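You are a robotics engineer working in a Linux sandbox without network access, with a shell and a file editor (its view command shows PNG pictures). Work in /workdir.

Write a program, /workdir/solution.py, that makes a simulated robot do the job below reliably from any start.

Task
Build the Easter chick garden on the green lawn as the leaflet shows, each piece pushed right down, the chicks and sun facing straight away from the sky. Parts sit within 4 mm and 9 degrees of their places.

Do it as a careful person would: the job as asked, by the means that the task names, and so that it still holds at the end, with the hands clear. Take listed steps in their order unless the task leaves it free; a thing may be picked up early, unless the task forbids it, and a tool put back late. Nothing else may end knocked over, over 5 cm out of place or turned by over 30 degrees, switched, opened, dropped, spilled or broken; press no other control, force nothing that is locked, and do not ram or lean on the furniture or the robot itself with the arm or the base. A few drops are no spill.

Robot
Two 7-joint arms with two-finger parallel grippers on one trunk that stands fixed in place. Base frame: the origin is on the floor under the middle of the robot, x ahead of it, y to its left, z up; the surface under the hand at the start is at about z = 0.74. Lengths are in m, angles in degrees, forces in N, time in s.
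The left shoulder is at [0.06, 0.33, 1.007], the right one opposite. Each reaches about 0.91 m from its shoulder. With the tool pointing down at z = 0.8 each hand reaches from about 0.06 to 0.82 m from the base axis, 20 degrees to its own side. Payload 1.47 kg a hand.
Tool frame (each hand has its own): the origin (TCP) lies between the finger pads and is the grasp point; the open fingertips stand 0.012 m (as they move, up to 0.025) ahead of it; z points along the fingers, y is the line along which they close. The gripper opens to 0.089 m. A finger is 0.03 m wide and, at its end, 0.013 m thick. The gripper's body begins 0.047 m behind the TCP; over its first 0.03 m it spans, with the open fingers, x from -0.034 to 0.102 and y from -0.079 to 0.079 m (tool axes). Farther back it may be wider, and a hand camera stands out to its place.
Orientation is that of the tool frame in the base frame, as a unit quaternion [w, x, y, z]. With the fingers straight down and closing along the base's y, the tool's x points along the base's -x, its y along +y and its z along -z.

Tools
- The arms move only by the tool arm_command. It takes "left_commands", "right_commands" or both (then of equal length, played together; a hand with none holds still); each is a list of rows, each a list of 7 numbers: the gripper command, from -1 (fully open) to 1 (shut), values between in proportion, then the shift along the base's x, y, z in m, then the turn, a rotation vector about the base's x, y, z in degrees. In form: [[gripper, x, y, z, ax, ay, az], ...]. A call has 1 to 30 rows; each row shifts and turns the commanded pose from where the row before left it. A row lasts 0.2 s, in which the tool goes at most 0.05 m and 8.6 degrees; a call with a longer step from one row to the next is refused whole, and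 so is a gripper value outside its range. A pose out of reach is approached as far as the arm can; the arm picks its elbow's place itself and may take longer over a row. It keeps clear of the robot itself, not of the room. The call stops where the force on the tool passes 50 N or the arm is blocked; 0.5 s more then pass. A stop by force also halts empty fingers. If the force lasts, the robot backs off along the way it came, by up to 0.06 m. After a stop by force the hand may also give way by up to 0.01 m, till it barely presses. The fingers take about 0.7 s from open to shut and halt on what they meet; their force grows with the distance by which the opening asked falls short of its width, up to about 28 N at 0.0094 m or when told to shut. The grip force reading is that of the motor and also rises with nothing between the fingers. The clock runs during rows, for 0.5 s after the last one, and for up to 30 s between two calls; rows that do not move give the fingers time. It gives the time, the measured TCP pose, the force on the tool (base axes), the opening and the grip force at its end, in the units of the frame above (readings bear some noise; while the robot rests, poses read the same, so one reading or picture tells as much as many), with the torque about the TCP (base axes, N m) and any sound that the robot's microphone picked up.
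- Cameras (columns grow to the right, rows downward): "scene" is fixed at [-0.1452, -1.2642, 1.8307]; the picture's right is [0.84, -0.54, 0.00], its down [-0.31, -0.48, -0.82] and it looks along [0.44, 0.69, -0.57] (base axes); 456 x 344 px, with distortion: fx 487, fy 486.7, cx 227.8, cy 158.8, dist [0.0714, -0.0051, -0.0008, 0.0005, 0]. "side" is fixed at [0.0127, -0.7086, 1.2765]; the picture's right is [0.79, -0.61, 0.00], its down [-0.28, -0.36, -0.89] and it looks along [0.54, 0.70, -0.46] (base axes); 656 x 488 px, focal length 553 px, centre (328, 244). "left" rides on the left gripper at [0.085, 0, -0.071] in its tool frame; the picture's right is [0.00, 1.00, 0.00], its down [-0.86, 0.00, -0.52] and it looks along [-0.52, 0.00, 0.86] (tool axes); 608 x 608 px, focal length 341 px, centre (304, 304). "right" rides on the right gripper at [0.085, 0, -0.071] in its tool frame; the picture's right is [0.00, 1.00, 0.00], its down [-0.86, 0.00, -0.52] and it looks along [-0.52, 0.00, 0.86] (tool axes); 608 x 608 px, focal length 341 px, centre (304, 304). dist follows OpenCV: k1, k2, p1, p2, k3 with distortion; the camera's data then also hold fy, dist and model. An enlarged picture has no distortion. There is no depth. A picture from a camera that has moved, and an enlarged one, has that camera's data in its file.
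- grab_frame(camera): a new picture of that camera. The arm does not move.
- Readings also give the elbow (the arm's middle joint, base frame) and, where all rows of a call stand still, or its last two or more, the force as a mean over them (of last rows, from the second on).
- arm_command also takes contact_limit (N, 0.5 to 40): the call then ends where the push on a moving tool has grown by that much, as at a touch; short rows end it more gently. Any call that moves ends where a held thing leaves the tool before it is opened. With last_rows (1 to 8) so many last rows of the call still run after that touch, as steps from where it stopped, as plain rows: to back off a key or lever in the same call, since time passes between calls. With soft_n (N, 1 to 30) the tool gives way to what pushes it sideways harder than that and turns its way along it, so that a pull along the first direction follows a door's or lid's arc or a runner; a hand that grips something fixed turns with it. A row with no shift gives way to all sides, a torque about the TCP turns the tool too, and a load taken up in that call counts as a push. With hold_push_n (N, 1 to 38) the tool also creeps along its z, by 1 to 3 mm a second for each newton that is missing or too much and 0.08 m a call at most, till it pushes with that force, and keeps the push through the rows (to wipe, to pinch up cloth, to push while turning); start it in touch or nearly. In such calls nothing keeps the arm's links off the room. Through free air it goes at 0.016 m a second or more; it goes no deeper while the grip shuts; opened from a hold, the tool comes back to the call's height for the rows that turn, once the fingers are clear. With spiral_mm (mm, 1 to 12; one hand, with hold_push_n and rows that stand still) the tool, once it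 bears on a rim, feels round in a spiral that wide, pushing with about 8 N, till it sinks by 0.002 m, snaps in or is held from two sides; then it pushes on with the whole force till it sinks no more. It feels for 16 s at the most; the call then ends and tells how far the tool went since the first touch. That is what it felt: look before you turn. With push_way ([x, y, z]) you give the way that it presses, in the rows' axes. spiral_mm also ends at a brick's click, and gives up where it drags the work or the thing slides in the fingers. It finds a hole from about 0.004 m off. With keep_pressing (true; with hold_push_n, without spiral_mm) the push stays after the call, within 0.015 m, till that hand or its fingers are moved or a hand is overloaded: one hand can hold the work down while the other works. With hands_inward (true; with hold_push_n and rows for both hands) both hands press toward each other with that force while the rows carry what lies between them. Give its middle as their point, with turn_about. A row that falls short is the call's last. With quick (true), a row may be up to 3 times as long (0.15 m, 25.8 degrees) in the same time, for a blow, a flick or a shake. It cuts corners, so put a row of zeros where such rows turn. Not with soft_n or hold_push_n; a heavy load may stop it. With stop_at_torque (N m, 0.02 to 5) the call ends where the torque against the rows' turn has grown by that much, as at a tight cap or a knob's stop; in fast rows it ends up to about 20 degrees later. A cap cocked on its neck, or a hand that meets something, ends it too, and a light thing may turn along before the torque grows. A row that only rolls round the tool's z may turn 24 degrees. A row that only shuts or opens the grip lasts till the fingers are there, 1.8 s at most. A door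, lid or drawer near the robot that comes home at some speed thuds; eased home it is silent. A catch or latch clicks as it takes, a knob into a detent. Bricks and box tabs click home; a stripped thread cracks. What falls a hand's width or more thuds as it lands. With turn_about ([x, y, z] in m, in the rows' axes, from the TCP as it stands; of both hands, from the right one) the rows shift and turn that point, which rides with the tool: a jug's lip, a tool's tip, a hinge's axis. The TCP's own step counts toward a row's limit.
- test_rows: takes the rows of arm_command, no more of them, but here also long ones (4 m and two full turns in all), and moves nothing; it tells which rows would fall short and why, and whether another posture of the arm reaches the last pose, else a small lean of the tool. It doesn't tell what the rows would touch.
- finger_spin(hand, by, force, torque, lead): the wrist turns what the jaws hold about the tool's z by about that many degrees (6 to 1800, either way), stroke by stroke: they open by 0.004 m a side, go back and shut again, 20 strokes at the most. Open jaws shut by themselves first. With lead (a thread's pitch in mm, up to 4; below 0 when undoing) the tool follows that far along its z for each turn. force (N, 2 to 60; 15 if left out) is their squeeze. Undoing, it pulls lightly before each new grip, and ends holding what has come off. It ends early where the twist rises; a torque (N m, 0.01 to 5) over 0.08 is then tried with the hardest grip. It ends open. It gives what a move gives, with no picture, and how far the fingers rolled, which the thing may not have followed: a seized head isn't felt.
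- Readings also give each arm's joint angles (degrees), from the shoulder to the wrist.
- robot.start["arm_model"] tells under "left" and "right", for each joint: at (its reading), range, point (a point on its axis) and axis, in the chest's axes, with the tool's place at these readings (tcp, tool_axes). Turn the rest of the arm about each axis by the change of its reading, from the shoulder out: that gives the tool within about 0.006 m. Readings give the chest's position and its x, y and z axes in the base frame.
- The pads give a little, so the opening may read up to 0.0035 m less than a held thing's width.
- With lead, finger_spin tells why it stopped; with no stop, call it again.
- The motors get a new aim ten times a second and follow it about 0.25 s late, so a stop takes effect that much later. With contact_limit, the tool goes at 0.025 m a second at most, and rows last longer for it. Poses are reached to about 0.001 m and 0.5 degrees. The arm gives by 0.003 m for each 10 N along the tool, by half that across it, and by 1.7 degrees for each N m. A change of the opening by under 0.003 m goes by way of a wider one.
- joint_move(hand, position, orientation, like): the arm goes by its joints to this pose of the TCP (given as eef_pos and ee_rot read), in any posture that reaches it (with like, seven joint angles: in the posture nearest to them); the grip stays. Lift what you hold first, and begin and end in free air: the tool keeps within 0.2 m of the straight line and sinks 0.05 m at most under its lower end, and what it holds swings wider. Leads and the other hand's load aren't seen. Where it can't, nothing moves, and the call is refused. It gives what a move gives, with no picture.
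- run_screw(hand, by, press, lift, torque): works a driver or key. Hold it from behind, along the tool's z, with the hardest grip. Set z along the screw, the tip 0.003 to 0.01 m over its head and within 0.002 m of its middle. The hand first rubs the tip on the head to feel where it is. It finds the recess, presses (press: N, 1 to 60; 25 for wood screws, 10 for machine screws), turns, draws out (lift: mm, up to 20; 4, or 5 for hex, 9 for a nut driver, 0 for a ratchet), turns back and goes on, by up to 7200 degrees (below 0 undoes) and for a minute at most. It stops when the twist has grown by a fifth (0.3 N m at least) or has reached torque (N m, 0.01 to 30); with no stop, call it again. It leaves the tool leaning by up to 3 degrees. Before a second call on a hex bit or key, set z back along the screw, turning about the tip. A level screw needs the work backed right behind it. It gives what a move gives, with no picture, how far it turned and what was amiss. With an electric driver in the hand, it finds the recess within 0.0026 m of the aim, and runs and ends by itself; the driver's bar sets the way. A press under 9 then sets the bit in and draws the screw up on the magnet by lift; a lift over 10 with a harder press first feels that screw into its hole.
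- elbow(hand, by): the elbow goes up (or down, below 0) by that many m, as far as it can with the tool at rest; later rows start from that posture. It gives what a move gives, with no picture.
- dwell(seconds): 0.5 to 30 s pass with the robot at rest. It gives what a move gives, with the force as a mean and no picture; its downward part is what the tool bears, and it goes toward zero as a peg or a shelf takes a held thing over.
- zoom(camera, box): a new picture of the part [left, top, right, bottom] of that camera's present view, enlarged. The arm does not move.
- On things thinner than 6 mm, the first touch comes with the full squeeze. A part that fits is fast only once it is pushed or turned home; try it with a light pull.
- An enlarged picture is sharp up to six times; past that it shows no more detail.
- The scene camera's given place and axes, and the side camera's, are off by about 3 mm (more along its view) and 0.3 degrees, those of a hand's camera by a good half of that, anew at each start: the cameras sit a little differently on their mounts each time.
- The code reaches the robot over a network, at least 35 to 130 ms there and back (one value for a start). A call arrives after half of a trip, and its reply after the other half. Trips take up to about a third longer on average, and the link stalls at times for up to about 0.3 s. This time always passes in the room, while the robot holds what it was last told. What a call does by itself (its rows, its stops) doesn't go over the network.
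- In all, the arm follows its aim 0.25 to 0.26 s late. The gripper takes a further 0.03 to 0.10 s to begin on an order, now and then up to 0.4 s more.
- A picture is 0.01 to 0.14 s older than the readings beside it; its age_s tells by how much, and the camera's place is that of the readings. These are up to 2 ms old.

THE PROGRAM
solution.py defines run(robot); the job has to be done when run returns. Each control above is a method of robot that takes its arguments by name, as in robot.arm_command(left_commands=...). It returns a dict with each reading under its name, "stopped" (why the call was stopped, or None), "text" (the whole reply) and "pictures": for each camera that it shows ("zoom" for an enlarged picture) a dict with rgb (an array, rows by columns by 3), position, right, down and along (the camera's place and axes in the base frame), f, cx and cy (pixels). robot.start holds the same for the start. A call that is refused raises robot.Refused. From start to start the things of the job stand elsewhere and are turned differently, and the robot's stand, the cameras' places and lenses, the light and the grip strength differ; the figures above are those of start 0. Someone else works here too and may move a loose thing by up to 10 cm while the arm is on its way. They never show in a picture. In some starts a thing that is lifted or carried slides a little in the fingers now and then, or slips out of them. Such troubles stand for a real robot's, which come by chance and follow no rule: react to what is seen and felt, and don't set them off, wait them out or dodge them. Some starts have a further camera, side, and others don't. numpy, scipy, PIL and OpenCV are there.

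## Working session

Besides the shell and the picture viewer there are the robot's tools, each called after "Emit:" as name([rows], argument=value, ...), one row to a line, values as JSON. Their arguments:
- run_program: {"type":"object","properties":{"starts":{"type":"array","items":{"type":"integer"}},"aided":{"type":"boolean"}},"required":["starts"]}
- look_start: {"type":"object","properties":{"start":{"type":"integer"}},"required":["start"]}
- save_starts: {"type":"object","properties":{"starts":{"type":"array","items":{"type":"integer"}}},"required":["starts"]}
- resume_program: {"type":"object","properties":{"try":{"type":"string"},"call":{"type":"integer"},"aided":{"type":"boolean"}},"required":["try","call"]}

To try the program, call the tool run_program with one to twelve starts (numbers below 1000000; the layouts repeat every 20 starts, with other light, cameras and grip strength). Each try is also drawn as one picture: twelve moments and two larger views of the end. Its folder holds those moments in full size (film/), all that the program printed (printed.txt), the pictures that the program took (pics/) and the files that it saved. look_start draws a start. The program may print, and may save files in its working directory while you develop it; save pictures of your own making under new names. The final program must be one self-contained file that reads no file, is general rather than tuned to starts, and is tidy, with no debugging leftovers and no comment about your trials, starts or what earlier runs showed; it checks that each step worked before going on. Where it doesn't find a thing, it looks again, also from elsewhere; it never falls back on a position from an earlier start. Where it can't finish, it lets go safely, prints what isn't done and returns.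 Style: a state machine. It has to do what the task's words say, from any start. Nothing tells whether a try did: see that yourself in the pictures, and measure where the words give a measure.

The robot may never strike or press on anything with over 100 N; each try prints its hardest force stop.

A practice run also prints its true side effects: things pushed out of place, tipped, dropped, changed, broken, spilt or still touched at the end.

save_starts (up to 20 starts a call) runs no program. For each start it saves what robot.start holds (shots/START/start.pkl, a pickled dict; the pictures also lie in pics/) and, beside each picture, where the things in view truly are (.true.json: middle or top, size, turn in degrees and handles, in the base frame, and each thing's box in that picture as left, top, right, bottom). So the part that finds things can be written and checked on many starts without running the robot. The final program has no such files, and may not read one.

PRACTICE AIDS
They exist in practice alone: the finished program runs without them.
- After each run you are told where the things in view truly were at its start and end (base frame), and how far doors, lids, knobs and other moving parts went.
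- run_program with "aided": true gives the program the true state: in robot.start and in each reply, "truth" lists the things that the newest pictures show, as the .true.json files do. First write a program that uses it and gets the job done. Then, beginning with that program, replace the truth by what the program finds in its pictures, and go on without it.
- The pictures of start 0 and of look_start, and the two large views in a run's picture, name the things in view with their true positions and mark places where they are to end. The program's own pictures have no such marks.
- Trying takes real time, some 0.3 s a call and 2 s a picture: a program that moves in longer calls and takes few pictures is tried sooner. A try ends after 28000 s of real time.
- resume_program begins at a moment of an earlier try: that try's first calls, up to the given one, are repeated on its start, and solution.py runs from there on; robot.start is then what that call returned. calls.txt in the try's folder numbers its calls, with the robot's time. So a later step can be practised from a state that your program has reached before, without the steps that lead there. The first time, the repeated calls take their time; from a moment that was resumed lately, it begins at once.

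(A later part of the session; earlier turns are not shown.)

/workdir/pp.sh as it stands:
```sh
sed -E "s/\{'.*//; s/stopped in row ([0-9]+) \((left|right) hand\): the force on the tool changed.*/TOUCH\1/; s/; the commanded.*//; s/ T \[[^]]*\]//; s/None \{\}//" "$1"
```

View /workdir/v/a.png

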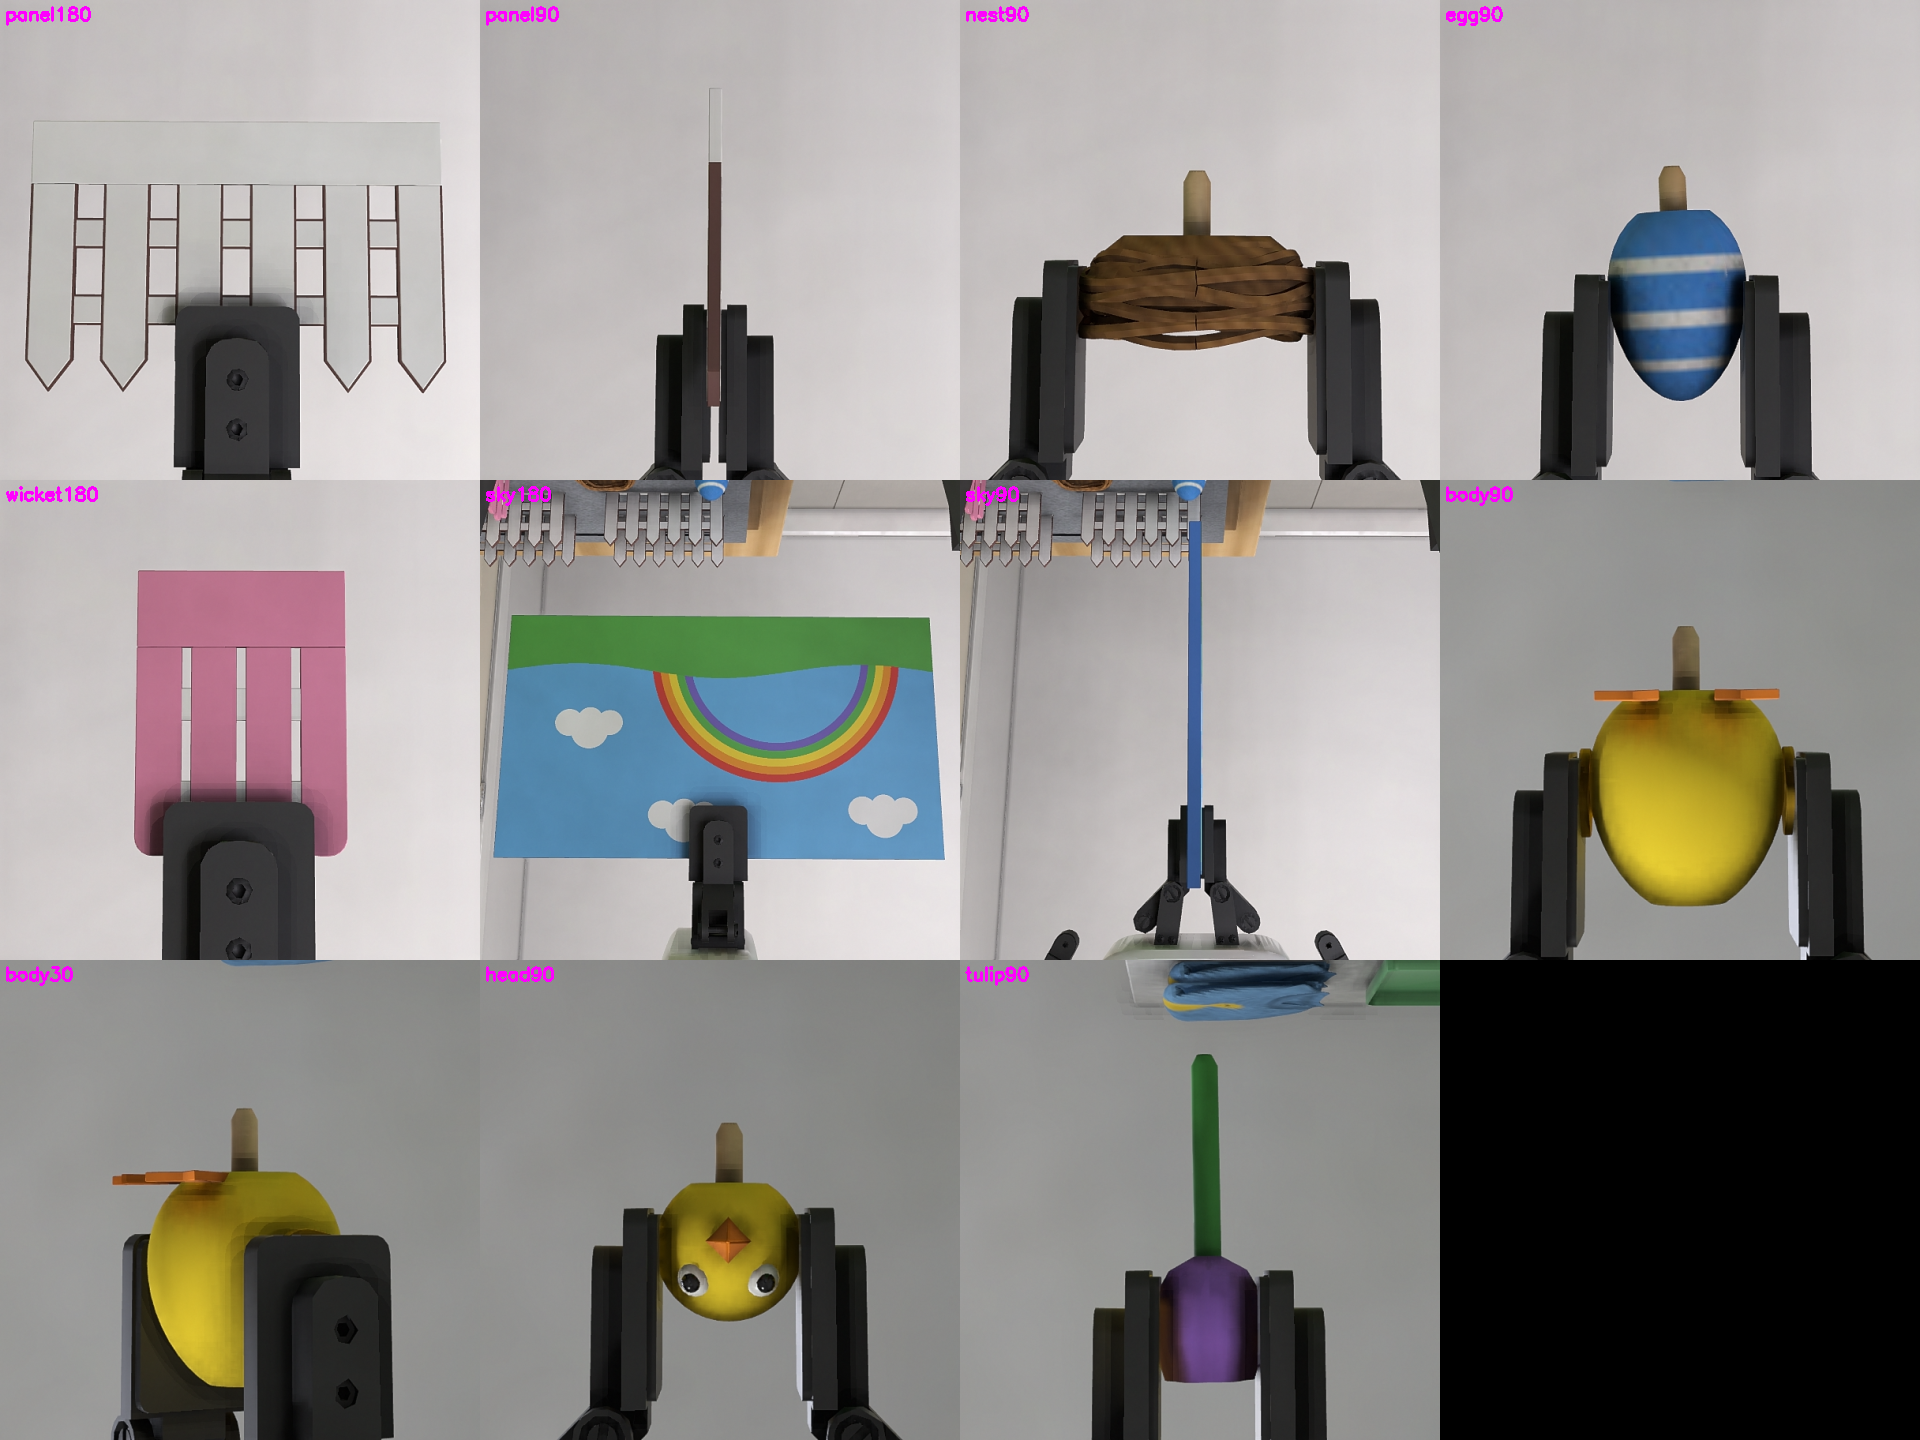

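```bash
cd /workdir && sed -n '/^def run/,$p' runs/008_start4/solution.py; bash pp.sh runs/009_start4/printed.txt | head -60 | cut -c1-220; head -20 runs/009_start4/calls.txt | cut -c1-200
```

```text
def run(robot):
    b = Bot(robot); A = {h: Arm(b, h) for h in ('left', 'right')}
    log = []
    def shot(h, tag, X, s):
        if not PICS: return
        p = grab(b, h)
        log.append((tag, h, {k: v for k, v in b.last.items() if k != 'pictures'}, p, [zoom_at(b, h, p, X, s)]))
    def job(name, h, src, yaw0, hg, w, dst, yaw1, pitch=0, roll=0, size=0.04, depth=0.015, high=0.93):
        a = A[h]; print('==', name)
        tilt = Rot.from_euler('x', roll, degrees=True)
        R0, R1 = tilt * down(yaw0, pitch), tilt * down(yaw1, pitch)
        g0 = np.array([*src, 0.766 + hg]) - R0.apply([0, 0, 0.014]); g1 = dst + [0, 0, hg] - R1.apply([0, 0, 0.014])
        a.g = gap2g(w + 0.016)
        a.go([g0[0], g0[1], max(high, a.p[2])], R0)
        a.go(g0 + [0, 0, 0.04]); a.go(g0, step=0.01, still=2, contact_limit=5)
        show(b, h, 'at'); print(b.last[h + '_joint angles'])
        a.grip(0); a.go(a.p, still=2); show(b, h, 'closed')
        off = b.pos(h) - g0
        a.go(a.p + [0, 0, 0.02], step=0.005); show(b, h, 'out')
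        a.go([*a.p[:2], high]); 
        shot(h, name, np.array([*src, 0.766 + hg / 2]) + b.pos(h) - g0, size)
        g1 = g1 + (R1 * R0.inv()).apply(off)
        a.go([*g1[:2], high], R1); show(b, h, 'carried')
        a.go(g1 + [0, 0, depth + 0.006], step=0.02, still=2); show(b, h, 'over %s' % np.round(g1 * 1000, 1)); print(b.last[h + '_joint angles'])
        r = a.go(g1 - [0, 0, 0.006], step=0.003, contact_limit=5)
        if b.pos(h)[2] - g1[2] > 0.003:
            r = a.go(a.p, still=3, hold_push_n=10, spiral_mm=4, push_way=[0, 0, -1]); a.sync(); show(b, h, 'spiral'); print([l for l in r['text'].split('\n') if not l.startswith(('left', 'right', 'chest'))])
        r = a.go(a.p - [0, 0, 0.005], step=0.002, contact_limit=8); show(b, h, 'pushed, dz %.1f' % ((b.pos(h) - g1)[2] * 1000))
        a.grip(w + 0.012); a.sync()
        a.go(a.p + [0, 0, 0.03], step=0.015); a.go([*a.p[:2], high])
        shot(h, name + ' after', dst + [0, 0, hg / 2], size)
    A['left'].go([0.42, 0.25, 1.03], down(45)); A['right'].go([0.42, -0.38, 1.03], down(-45))
    job('nest', 'left', (0.55, 0.212), 90, 0.015, 0.053, LW(-4, 50), 90, depth=0.012)
    job('egg', 'left', (0.46, 0.212), 90, 0.026, 0.03, LW(-4, 50, 12), 90, depth=0.008)
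    job('sun', 'left', (0.71, 0.215), 90, 0.102, 0.01, LW(108, 68), 90, pitch=-25, size=0.07, high=0.98, depth=0.012)
    job('sky', 'left', (0.58, 0.367), 180, 0.108, 0.005, LW(0, 98), 90, size=0.14, high=1.07)
    A['left'].go([0.42, 0.3, 1.05], down(90))
    for name, x, u, v, y0, y1, pitch in (('red', 0.642, -112, 60, -60, 0, 15), ('purple', 0.58, -62, 62, -60, 0, 15), ('pink', 0.704, 55, 60, -60, 0, 30), ('purple2', 0.518, -112, -60, -60, -60, 0), ('red2', 0.456, 112, -60, -60, -60, 0)):
        job(name, 'right', (x, -0.405), y0, 0.044, 0.022, LW(u, v), y1, pitch=pitch, high=0.95)
    C = ((-72, -5), (0, -40), (72, -5))
    for x, yaw, c in zip((0.67, 0.57, 0.47), (10, -35, 20), C):
        job('body', 'right', (x, -0.262), yaw - 180, 0.024, 0.046, LW(*c), -180, depth=0.012, high=0.97) if 0 else job('body', 'right', (x, -0.262), yaw, 0.024, 0.046, LW(*c), 0, depth=0.012, high=0.95)
    for x, yaw, c in zip((0.67, 0.57, 0.47), (-50, 15, -30), C):
        job('head', 'right', (x, -0.340), yaw, 0.017, 0.031, LW(*c, 45), 0, depth=0.011, high=0.95)
    A['right'].go([0.42, -0.40, 1.03], down(-45))
    job('wicket', 'left', (0.639, 0.215), 90, 0.046, 0.003, LW(0, -98), 90, high=0.96)
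    job('panel', 'left', (0.655, 0.276), 180, 0.044, 0.003, LW(148, -5), 180, size=0.07, high=0.98)
    job('panel', 'left', (0.505, 0.276), 180, 0.044, 0.003, LW(88, -98), 90, size=0.07, high=0.98)
    job('panel', 'left', (0.655, 0.321), 180, 0.044, 0.003, LW(-88, -98), 90, size=0.07, high=0.98)
    job('panel', 'left', (0.505, 0.321), 180, 0.044, 0.003, LW(-148, -5), 180, size=0.07, high=0.98)
    A['left'].g = -1
    A['left'].go([0.50, -0.02, 1.05], down(10))
    shot('left', 'end', LW(0, 0), 0.2)
    pickle.dump(log, open('survey.pkl', 'wb'))
PICS = True
== panel
closed t 19.2 [504.3 275.6 825.5] [0.002, 1.0, -0.001, -0.001] F [0.0, -0.08, -0.16] gap 0.0027 24.6 
off (0.5, 0) e [-0.4 -0.2  1.3] [-0.7  0.   0.9] before [-0.2  0.  17.9] after [ 0.2 -0.8 15.5] [-0.9, -0.3, 0.4] TOUCH [-0.002, 1.0, 0.0, 0.001]
off (-0.5, 0) e [-1.   0.   0.5] [-0.6  0.1  0.6] before [-1.1  0.1 17.6] after [-1.4 -0.4  8.2] [1.5, 0.8, -0.3] in [-0.001, 1.0, 0.0, 0.001]
off (1, 0) e [-0.9 -0.1  0.8] [-0.5 -0.1  0.6] before [ 0.5 -0.1 17.6] after [ 0.5 -0.1 15.9] [-0.3, 0.4, -0.3] TOUCH [-0.001, 1.0, 0.0, 0.0]
off (-1, 0) e [ 0.2 -0.7  0.4] [-0.6 -0.1  0.3] before [-1.6 -0.1 17.3] after [-1.4 -0.5  7.7] [1.2, -0.3, 0.1] in [-0.001, 1.0, 0.0, 0.001]
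off (1.5, 0) e [-0.7 -0.8  0.2] [-1.5 -0.1  0.5] before [ 0.  -0.1 17.5] after [ 0.2 -0.4 15.4] [-0.7, 0.6, 0.8] TOUCH [-0.001, 1.0, 0.0, 0.0]
off (-1.5, 0) e [-1.1 -0.6 -0.1] [-0.9 -0.5 -0.2] before [-2.4 -0.5 16.8] after [-1.5 -0.4  8.4] [0.7, -0.7, -1.1] in [0.0, 1.0, 0.0, 0.002]
off (2.2, 0) e [-1.1  0.   0.2] [-1.1 -0.2  0.1] before [ 1.1 -0.2 17.1] after [ 2.3 -0.2 16.3] [-0.9, -0.7, 0.6] TOUCH [-0.001, 1.0, 0.0, 0.0]
off (-2.2, 0) e [-0.6  0.7  0.1] [-0.7 -0.1 -0.2] before [-2.9 -0.1 16.8] after [-2.6 -0.1 16.6] [-0.4, -0.2, -0.4] TOUCH [-0.001, 1.0, 0.0, 0.0]
off (0, 0.5) e [-1.3 -0.3  0.4] [-0.5 -0.6  0.4] before [-0.5 -0.1 17.4] after [-0.6  0.   8.3] [-0.2, -1.4, -0.4] in [0.001, 1.0, 0.0, 0.0]
off (0, -0.5) e [-0.7 -1.1  0.3] [-0.3 -0.7 -0. ] before [-0.3 -1.2 17. ] after [-0.8 -0.4  8.1] [0.6, 0.2, -0.7] in [-0.001, 1.0, 0.0, 0.0]
off (0, 1) e [-0.6 -0.1  0.6] [-0.7 -0.1  0.5] before [-0.7  0.9 17.5] after [-0.4  0.8 17.1] [0.1, -0.2, 0.6] TOUCH [-0.001, 1.0, 0.0, 0.001]
off (0, -1) e [-1.1 -0.5 -0.2] [-1.2  0.  -0.1] before [-1.2 -1.  16.9] after [-0.6 -1.   8.2] [-0.1, 0.2, -0.4] in [-0.001, 1.0, 0.0, 0.0]
off (0, 1.5) e [-0.9  0.2 -0. ] [-0.7  0.   0.5] before [-0.7  1.5 17.5] after [-0.4  1.5 17. ] [-0.1, 0.2, 0.9] TOUCH [-0.001, 1.0, 0.0, 0.0]
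off (0, -1.5) e [-0.5  0.3 -0.6] [-1.3 -0.5 -0.3] before [-1.3 -2.  16.7] after [-1.1 -1.3  7.5] [0.4, -0.4, -1.0] in [-0.001, 1.0, 0.0, 0.0]
off (0, 2.2) e [-0.8  0.7 -0. ] [-0.7  0.7 -0. ] before [-0.7  2.9 17. ] after [-0.5  2.9 16.9] [0.4, 0.0, -0.1] TOUCH [-0.001, 1.0, 0.0, 0.0]
off (0, -2.2) e [-0.8 -0.4 -0. ] [-0.6 -0.4 -0.1] before [-0.6 -2.6 16.9] after [-0.4 -2.6 16.9] [-0.3, 0.7, 0.8] TOUCH [-0.001, 1.0, 0.0, 0.0]
off (0, 0) e [-0.6  0.  -0.4] [-0.4 -0.2 -0.1] before [-0.4 -0.2 16.9] after [-0.5 -0.4 14.8] [0.1, 0.2, 0.4] TOUCH [-0.001, 1.0, 0.0, 0.0]
pushed, dz 3.4 t 119.9 [504.6 275.4 828.4] [-0.001, 1.0, 0.0, 0.001] F [0.2, -0.4, -1.1] gap 0.0027 25.3 
== nest
closed t 132.9 [549.9 212.9 796.5] [-0.001, 0.708, -0.706, -0.001] F [-0.04, 0.01, -0.02] gap 0.0505 27.8 
  ![550. 212. 950.] t 140.8 [551.6 212.2 952.1] [-0.001, 0.708, -0.706, 0.001] F [0.6, 0.4, 0.4] gap 0.0505 27.9 
  ![550. 212. 816.] t 143.7 [548.8 212.3 813.7] [0.0, 0.708, -0.706, 0.0] F [-0.8, 0.7, 0.3] gap 0.0505 27.2 
off (0, 0) e [0. 0. 0.] [ 0.2 -0.2  1.1] before [ 0.2 -0.2 15.1] after [0.  0.5 6.2] [0.2, 1.1, 0.3] in [-0.001, 0.708, -0.706, 0.0]
pushed, dz 0.4 t 148.6 [549.7 212.4 796.4] [-0.001, 0.707, -0.707, 0.0] F [-0.5, 1.0, 1.6] gap 0.0505 28.0 TOUCH7
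== egg
closed t 159.9 [458.9 212.1 807.2] [-0.001, 0.708, -0.706, -0.001] F [-0.55, -0.31, 0.2] gap 0.0296 27.6 
off (0, 0) e [ 0.1  0.1 -0.5] [ 0.   0.3 -0.9] before [0.  0.3 9.1] after [-0.6 -0.1  7.7] [-0.5, -0.2, 0.5] TOUCH [0.0, 0.708, -0.706, 0.0]
pushed, dz -0.1 t 174.0 [459.2 211.7 806.9] [0.0, 0.707, -0.707, 0.0] F [-1.6, 0.0, -1.1] gap 0.0296 27.6 TOUCH7
== wicket
closed t 185.5 [638.9 214.8 827.3] [0.001, -0.707, 0.707, 0.0] F [0.57, 0.26, 0.1] gap 0.0028 25.3 
off (0, 0) e [-0.2  1.5 -1.2] [-0.5  0.1 -0.8] before [-0.5  0.1 16.2] after [0.4 0.1 7.3] [0.0, -0.1, -0.1] in [-0.001, 0.707, -0.707, 0.0]
pushed, dz 0.3 t 202.1 [639.8 214.6 827.3] [-0.001, 0.707, -0.707, 0.0] F [-2.4, 0.5, 7.2] gap 0.0028 25.4 
== sky
closed t 215.2 [580.2 367.1 887.9] [0.003, 1.0, -0.001, 0.001] F [-0.12, -1.92, -0.17] gap 0.0053 26.5 
off (0.5, 0) e [-0.1  1.2 -0.5] [0.3 1.5 0.1] before [ 0.8  1.5 17.1] after [ 1.  1. 15.] [-0.7, -0.2, 1.1] TOUCH [-0.001, 1.0, -0.001, 0.001]
off (-0.5, 0) e [ 0.2  0.4 -0.4] [ 0.3  1.1 -0.5] before [-0.2  1.1 16.5] after [ 0.1  1.1 14.8] [-0.2, -0.5, 0.0] TOUCH [-0.001, 1.0, -0.001, 0.001]
off (1, 0) e [-0.3  0.5 -0.1] [ 0.1  0.5 -0.1] before [ 1.1  0.5 16.9] after [ 1.4  0.6 14.9] [-0.5, 0.0, -0.3] TOUCH [-0.001, 1.0, -0.001, 0.001]
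off (-1, 0) e [ 0.3  1.2 -0.3] [ 0.7  1.2 -0.4] before [-0.3  1.2 16.6] after [-0.4  1.3 15.2] [-0.3, 0.1, -0.4] TOUCH [-0.001, 1.0, -0.001, 0.001]
off (1.5, 0) e [ 0.6  0.9 -0.2] [ 0.7  1.2 -0.2] before [ 2.2  1.2 16.8] after [ 1.8  1.  15. ] [0.4, -0.7, 0.1] TOUCH [-0.001, 1.0, -0.001, 0.001]
off (-1.5, 0) e [0.5 0.8 0.1] [ 0.7  0.7 -0.1] before [-0.8  0.7 16.9] after [-0.7  0.6 14.9] [1.1, -0.1, 0.5] TOUCH [-0.001, 1.0, -0.001, 0.001]
off (0, 0.5) e [0.5 0.7 0.3] [ 0.3  0.8 -0.3] before [ 0.3  1.3 16.7] after [ 0.8  1.1 14.9] [0.3, 0.6, 0.3] TOUCH [-0.001, 1.0, -0.001, 0.001]
off (0, -0.5) e [0.3 1.3 0.3] [ 0.4  1.3 -0.1] before [ 0.4  0.8 16.9] after [ 0.3  0.8 14.8] [-0.5, 0.7, -0.3] TOUCH [-0.001, 1.0, -0.001, 0.001]
off (0, 1) e [-0.1  1.2 -0.1] [ 0.2  1.1 -0.2] before [ 0.2  2.1 16.8] after [ 0.2  2.  14.7] [0.3, -0.7, 0.6] TOUCH [-0.001, 1.0, -0.001, 0.001]
off (0, -1) e [0.6 1.2 0.2] [0.2 0.5 0.4] before [ 0.2 -0.5 17.4] after [ 0.5 -0.3 14.9] [-0.1, 0.1, -0.4] TOUCH [-0.001, 1.0, -0.001, 0.001]
off (0, 1.5) e [0.7 0.8 0. ] [0.2 1.1 0.2] before [ 0.2  2.6 17.2] after [ 0.9  2.6 14.8] [-0.5, -0.6, 0.1] TOUCH [-0.001, 1.0, -0.001, 0.002]
off (0, -1.5) e [0.5 0.2 0. ] [ 0.8  0.6 -0.1] before [ 0.8 -0.9 16.9] after [ 0.1 -0.8  7.3] [-0.3, -0.9, 0.1] in [0.0, 1.0, 0.0, 0.001]
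off (0, 0) e [ 0.2  0.3 -0.3] [0.7 0.3 0.3] before [ 0.7  0.3 17.3] after [ 0.6  0.5 14.8] [0.0, -0.2, 1.1] TOUCH [-0.001, 1.0, -0.001, 0.002]
pushed, dz 14.8 t 295.0 [580.9 367.5 903.8] [-0.001, 1.0, -0.001, 0.002] F [0.0, -0.4, 1.0] gap 0.005 26.7 TOUCH5
== body
  ![ 570. -262. 1050.] t 310.4 [ 568.3 -264.  1048.9] [0.0, 0.298, 0.955, 0.0] F [-0.1, -1.3, -0.7] gap 0.062 0.1 
closed t 317.7 [ 571.1 -262.   804.9] [0.001, 0.3, 0.954, 0.0] F [0.08, -0.29, -0.01] gap 0.046 27.6 
off (0, 0) e [0.9 0.2 0.1] [ 1.3  0.2 -0.3] before [ 1.3  0.2 13.7] after [1.4 0.3 4.9] [-0.3, -0.4, 0.7] in [0.001, 0.302, 0.953, -0.001]
pushed, dz -0.3 t 336.1 [ 571.4 -261.7  804.7] [0.001, 0.302, 0.953, -0.001] F [-0.2, -0.6, 0.4] gap 0.046 27.9 TOUCH7
== head
  ![ 670. -340.  950.] t 341.8 [ 672.9 -339.7  949.9] [-0.001, 0.421, 0.907, 0.0] F [0.6, 0.7, -0.6] gap 0.0468 0.1 
  ![ 670. -340.  838.] t 343.7 [ 667.6 -340.8  837.5] [-0.001, 0.425, 0.905, -0.001] F [-0.7, 0.2, -0.5] gap 0.0468 0.0 
closed t 349.3 [ 670.5 -339.   798.3] [-0.002, 0.425, 0.905, -0.001] F [-0.17, -0.05, 1.31] gap 0.0314 27.9 
off (0, 0) e [ 0.4 -0.1  0.2] [0.3 0.4 0.2] before [ 0.3  0.4 13.2] after [0.2 0.7 3.6] [0.3, -1.3, 0.4] in [0.001, 0.423, 0.906, 0.001]
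1 1.9 s arm_command
2 5.0 s arm_command
3 8.6 s arm_command
4 12.6 s arm_command
5 14.2 s arm_command
6 16.8 s arm_command
7 18.0 s arm_command
8 19.2 s arm_command
9 20.9 s arm_command
10 22.1 s arm_command
11 24.3 s arm_command
12 24.4 s grab_frame
13 24.6 s zoom
14 28.0 s arm_command
15 28.1 s grab_frame
16 28.3 s zoom
17 31.3 s arm_command
18 33.3 s arm_command
19 34.7 s arm_command
20 36.1 s arm_command
```

```bash
mkdir -p /workdir/dev && cd /workdir && cat > dev/base.py <<'E'
import numpy as np, pickle
from scipy.spatial.transform import Rotation
def shift(x=0, y=0, z=0):
    T = np.eye(4); T[:3, 3] = x, y, z; return T
def spin(v):
    T = np.eye(4); T[:3, :3] = Rotation.from_rotvec(v, degrees=True).as_matrix(); return T
def turn(axis, deg): return spin(np.eye(3)['xyz'.index(axis)] * deg)
def rotvec(T): return Rotation.from_matrix(T[:3, :3]).as_rotvec(degrees=True)
def apply(T, P): return np.asarray(P) @ T[:3, :3].T + T[:3, 3]
inv = np.linalg.inv
DOWN = turn('y', 180)
def tool(p, heading, pitch=0): return shift(*p) @ turn('z', heading) @ turn('y', -pitch) @ DOWN
def heading(T):
    q = Rotation.from_matrix((T @ DOWN)[:3, :3]).as_quat()
    return (np.degrees(2 * np.arctan2(q[2], q[3])) + 180) % 360 - 180
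LENS = np.array([85, 0, -71.])
def look_pose(target, head, elev, dist, off=20):
    T = tool((0, 0, 0), head, 90 - elev - off)
    a = np.radians(off)
    return shift(*(np.array(target) - apply(T, LENS + dist * np.array([-np.sin(a), 0, np.cos(a)])))) @ T
def project(p, X):
    d = np.atleast_2d(X) - np.array(p['position']) * 1000
    z = d @ p['along']
    return np.stack([p['cx'] + p['f'] * (d @ p['right']) / z, p['cy'] + p['f'] * (d @ p['down']) / z], 1)
class Arm:
    last = None
    def __init__(s, robot, h):
        s.r, s.h, s.g = robot, h, -1; s.side = 1 if h == 'left' else -1
        Arm.last = Arm.last or robot.start; s.head = 0
    def get(s, k): return Arm.last[s.h + '_' + k]
    @property
    def pose(s):
        q = s.get('ee_rot'); T = shift(*np.array(s.get('eef_pos')) * 1000)
        T[:3, :3] = Rotation.from_quat([*q[1:], q[0]]).as_matrix(); return T
    def unwind(s, T, near):
        az = np.degrees(np.arctan2(T[1, 3] - 330 * s.side, T[0, 3] - 60))
        c = [h for h in heading(T) + np.array([-720, -360, 0, 360, 720]) if -25 <= s.side * (h - az) <= 365]
        return min(c, key=lambda h: abs(h - near))
    def rows(s, poses, step=40, astep=7.5):
        A = s.pose; h0 = s.head + (heading(A) - s.head + 180) % 360 - 180; out = []
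        for B in poses:
            h1 = s.unwind(B, h0)
            t0, t1 = rotvec(turn('z', -h0) @ A @ DOWN), rotvec(turn('z', -h1) @ B @ DOWN)
            d = B[:3, 3] - A[:3, 3]
            n = int(max(1, np.ceil(np.linalg.norm(d) / step), np.ceil(np.hypot(h1 - h0, np.linalg.norm(t1 - t0)) / astep)))
            R = [turn('z', h0 + (h1 - h0) * k / n) @ spin(t0 + (t1 - t0) * k / n) for k in range(n + 1)]
            out += [[s.g, *d / n / 1000, *rotvec(b @ a.T)] for a, b in zip(R, R[1:])]
            A, h0 = B, h1
        return out, h0
    def send(s, rows, **k):
        for i in range(0, len(rows), 30):
            Arm.last = s.r.arm_command(**{s.h + '_commands': [[float(x) for x in r] for r in rows[i:i + 30]]}, **k)
            if Arm.last['stopped']:
                if 'contact_limit' not in k or 'changed' not in Arm.last['stopped']: print('   STOP', Arm.last['stopped'])
                break
        return Arm.last['stopped']
    def move(s, *poses, step=40, still=1, **k):
        rows, s.head = s.rows(poses, step)
        st = s.send(rows + [[s.g, 0, 0, 0, 0, 0, 0]] * still, **k)
        if not st and np.linalg.norm(s.error(poses[-1])[:3]) > 4: print('   SHORT', poses[-1][:3, 3].round(), s.error(poses[-1]).round(1), s.get('joint angles'))
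        return st
    def error(s, T): return np.r_[T[:3, 3] - s.pose[:3, 3], rotvec(T @ s.pose.T)] if 0 else np.r_[T[:3, 3] - s.pose[:3, 3], rotvec(T @ inv(s.pose))]
    def nudge(s, d, n=1, still=0, **k):
        d = np.r_[d, 0, 0, 0][:6] / n
        return s.send([[s.g, *d[:3] / 1000, *d[3:]]] * n + [[s.g, 0, 0, 0, 0, 0, 0]] * still, **k)
    def settle(s, T, n=5, tol=0.2, gain=1, log=None):
        for i in range(n + 1):
            e = s.error(T)
            if log is not None: log.append(e.round(2))
            if np.linalg.norm(e[:3]) < tol and np.linalg.norm(e[3:]) < .2 or i == n: return e
            s.nudge(e * gain, still=1)
    def grip(s, w):
        s.g = float(np.clip(1 - w / 44.5, -1, 1)); s.nudge((0, 0, 0))
    def grab(s): return s.r.grab_frame(camera=s.h)['pictures'][s.h]
    def zoom(s, pic, X, half):
        u = project(pic, X)[0]
        r = min(300, max(52, half * pic['f'] / np.linalg.norm(np.array(X) - np.array(pic['position']) * 1000)))
        u = np.clip(u, r, 608 - r); a = (u - r).astype(int)
        return s.r.zoom(camera=s.h, box=[int(a[0]), int(a[1]), int(a[0] + int(2 * r)), int(a[1] + int(2 * r))])['pictures']['zoom']
    def at(s, z): return shift(0, 0, z - s.pose[2, 3]) @ s.pose
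def lifted(T, z): return shift(0, 0, z - T[2, 3]) @ T
def LW(u, v, z=0): return np.array([545 + v, -25 - u, 780. + z])
E
cat > dev/e1.py <<'E'
def run(robot):
    np.set_printoptions(precision=2, suppress=True, linewidth=200)
    A = {h: Arm(robot, h) for h in ('left', 'right')}
    log = []
    def shot(a, tag, T=(), full=True):
        p = a.grab()
        log.append((tag, a.h, {k: v for k, v in Arm.last.items() if k != 'pictures'}, p, [a.zoom(p, X, s) for X, s in T]))
    print(list(robot.start['pictures']))
    park = {h: tool((400, a.side * 380, 1040), a.side * 60) for h, a in A.items()}
    for h, a in A.items(): a.move(park[h])
    for h, a in A.items():
        s = a.side
        for tag, t, hd, el, d in (('A', LW(0, 0), 20, 70, 300), ('B', LW(0, 0), 180, 70, 300), ('C', LW(0, 0), 270, 55, 300), ('F', (580, s * 310, 790), 180, 70, 330), ('E', (580, s * 310, 790), 90, 55, 330), ('D', (580, s * 310, 790), 20, 65, 330)):
            T = look_pose(t, s * hd, el, d)
            a.move(T); print(h, tag, T[:3, 3], a.get('joint angles'))
            shot(a, h + tag, [(LW(k * 75, 0), 110) for k in (-1, 1)] if tag in 'ABC' else [])
        if h == 'right':
            a.move(look_pose((870, -120, 850), -10, 30, 330)); shot(a, 'leaflet', [((840, -250, 800), 70)])
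            r = robot.test_rows(right_commands=[[-1, 0.1, 0.1, 0, 0, 0, 0], [-1, 0.3, 0, 0, 0, 0, 0], [-1, -0.3, 0, 0, 0, 0, -200], [-1, 0, 0, 0, 0, 0, -200]]); print(r)
            r = robot.test_rows(right_commands=[[-1, -0.1, 0.0, 0, 0, 0, 0]]); print(r)
        a.move(park[h])
    def job(name, h, src, yaw0, hg, w, size, depth, views, pitch=0):
        a = A[h]; o = A['left' if h == 'right' else 'right']; print('==', name, Arm.last['clock'])
        G = tool((*src, 767 + hg), yaw0, pitch) @ shift(0, 0, -14)
        a.g = 1 - (w + 16) / 44.5
        top = G[2, 3] + 170
        a.move(a.at(max(top, a.pose[2, 3])), lifted(G, top), shift(0, 0, 40) @ G)
        a.move(G, step=10, contact_limit=5); a.settle(G, 2, .4)
        a.grip(0); a.nudge((0, 0, 0), still=1); G = a.pose; gaps = [a.get('finger_gap')]
        own = lambda tag: (shot(a, name + ' ' + tag), gaps.append(a.get('finger_gap')))
        own('closed')
        a.nudge((0, 0, 20), 4); a.move(lifted(G, top)); own('lifted')
        for v in views:
            a.move(tool((480, 40 * a.side, top), v, pitch), still=2)
            shot(o, f'{name} {v}', [(a.pose[:3, 3] - [0, 0, hg / 2 + 20], size)])
        own('station')
        a.move(lifted(G, top), shift(0, 0, depth + 8) @ G); own('back')
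        print('gaps', gaps)
        for dx, dy in ((0, 0), (.8, 0), (-.8, 0), (0, .8), (0, -.8), (1, 1), (-1, 1), (1, -1), (-1, -1), (2, 0), (-2, 0)):
            L = []; a.settle(shift(dx, dy, depth + 2) @ G, 6, log=L); print('settle', (dx, dy)); print(np.array(L))
            st = a.nudge((0, 0, -6), 6, contact_limit=3); print('probe', a.error(G), bool(st), a.get('ft_force'))
            if a.error(G)[2] > -depth + 2: break
            a.nudge((0, 0, 3))
        a.nudge((0, 0, -depth - 2), 8, contact_limit=8); print('pushed', a.error(G))
        a.grip(w + 12); a.nudge((0, 0, 30), 2); a.move(a.at(top))
    watch = {h: look_pose((480, -40 * a.side, 960), -a.side * 90 + 180, 0, 300) for h, a in A.items()}
    watch = {h: shift(480, 260 * a.side, 980) @ tool((0, 0, 0), 90 * a.side, -110) @ shift(*-LENS) for h, a in A.items()}
    A['right'].move(watch['right'])
    job('egg', 'left', (460, 212), 90, 26, 30, 40, 9, (135, 45))
    job('panel', 'left', (505, 276), 180, 44, 3, 65, 15, (225, 135))
    job('sun', 'left', (710, 215), 90, 102, 10, 90, 13, (135, 45), -25)
    A['right'].move(park['right']); A['left'].move(park['left'], watch['left'])
    job('tulip', 'right', (580, -405), -90, 44, 22, 45, 15, (-135, -45))
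    job('head', 'right', (670, -340), -50, 17, 31, 35, 12, (-135, -45))
    job('body', 'right', (570, -262), -35, 24, 46, 45, 13, (-135, -45))
    pickle.dump(log, open('survey.pkl', 'wb'))
E
cat dev/base.py dev/e1.py > solution.py; python3 -c "
import solution as S, numpy as np
np.set_printoptions(precision=1,suppress=True)
for s in (1,-1):
  for tag, t, hd, el, d in (('A', S.LW(0, 0), 20, 70, 300), ('B', S.LW(0, 0), 180, 70, 300), ('C', S.LW(0, 0), 270, 55, 300), ('F', (580, s * 310, 790), 180, 70, 330), ('E', (580, s * 310, 790), 90, 55, 330), ('D', (580, s * 310, 790), 20, 65, 330)):
    T=S.look_pose(t,s*hd,el,d); print(tag,T[:3,3],S.apply(T,S.LENS),S.heading(T))
  T=S.shift(480, 260 * s, 980) @ S.tool((0, 0, 0), 90 * s, -110) @ S.shift(*-S.LENS); print(T, S.heading(T))
T=S.look_pose((870, -120, 850), -10, 30, 330); print(T, S.apply(T,S.LENS))
"
```

```text
A [528.5 -31.  990.9] [ 448.6  -60.1 1061.9] 20.0
B [562.6 -25.  990.9] [ 647.6  -25.  1061.9] -180.0
C [545.   46.6 979.2] [ 545.   147.1 1025.7] -90.0
F [ 607.9  310.  1029.1] [ 692.9  310.  1100.1] -180.0
E [ 580.   221.2 1013.7] [ 580.   120.7 1060.3] 90.0
D [ 534.3  293.4 1025.8] [ 448.9  262.3 1089.1] 20.0
[[  0.   -1.   -0.  480. ]
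 [  0.3   0.   -0.9 164.2]
 [  0.9   0.    0.3 924.4]
 [  0.    0.    0.    1. ]] 90.0
A [528.5 -19.  990.9] [ 448.6   10.1 1061.9] -20.0
B [562.6 -25.  990.9] [ 647.6  -25.  1061.9] -180.0
C [545.  -96.6 979.2] [ 545.  -197.1 1025.7] 90.0
F [ 607.9 -310.  1029.1] [ 692.9 -310.  1100.1] -180.0
E [ 580.  -221.2 1013.7] [ 580.  -120.7 1060.3] -90.0
D [ 534.3 -293.4 1025.8] [ 448.9 -262.3 1089.1] -20.0
[[   0.     1.    -0.   480. ]
 [  -0.3    0.     0.9 -164.2]
 [   0.9    0.     0.3  924.4]
 [   0.     0.     0.     1. ]] -89.99999999999999
[[  -0.8    0.2    0.6  697.6]
 [   0.1    1.    -0.1  -89.6]
 [  -0.6    0.    -0.8 1015.2]
 [   0.     0.     0.     1. ]] [ 588.6  -70.4 1015. ]
```

```bash
cd /workdir && python3 - <<'E'
s=open('dev/e1.py').read()
s=s.replace("""    watch = {h: look_pose((480, -40 * a.side, 960), -a.side * 90 + 180, 0, 300) for h, a in A.items()}
    watch = {h: shift(480, 260 * a.side, 980) @ tool((0, 0, 0), 90 * a.side, -110) @ shift(*-LENS) for h, a in A.items()}
""","""    watch = {h: look_pose((480, -40 * a.side, 960), a.side * 270, 0, 300) for h, a in A.items()}
""")
s=s.replace("A['right'].move(watch['right'])","A['right'].move(tool((480, -250, 1050), -200), watch['right']); print(A['right'].get('joint angles'))")
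s=s.replace("A['right'].move(park['right']); A['left'].move(park['left'], watch['left'])","A['right'].move(tool((480, -250, 1050), -200), park['right']); A['left'].move(A['left'].at(1050), tool((480, 250, 1050), 200), watch['left']); print(A['left'].get('joint angles'))")
s=s.replace("top = G[2, 3] + 170","top = G[2, 3] + 185")
open('dev/e1.py','w').write(s)
E
cat dev/base.py dev/e1.py > solution.py
```

```text
(no output)
```

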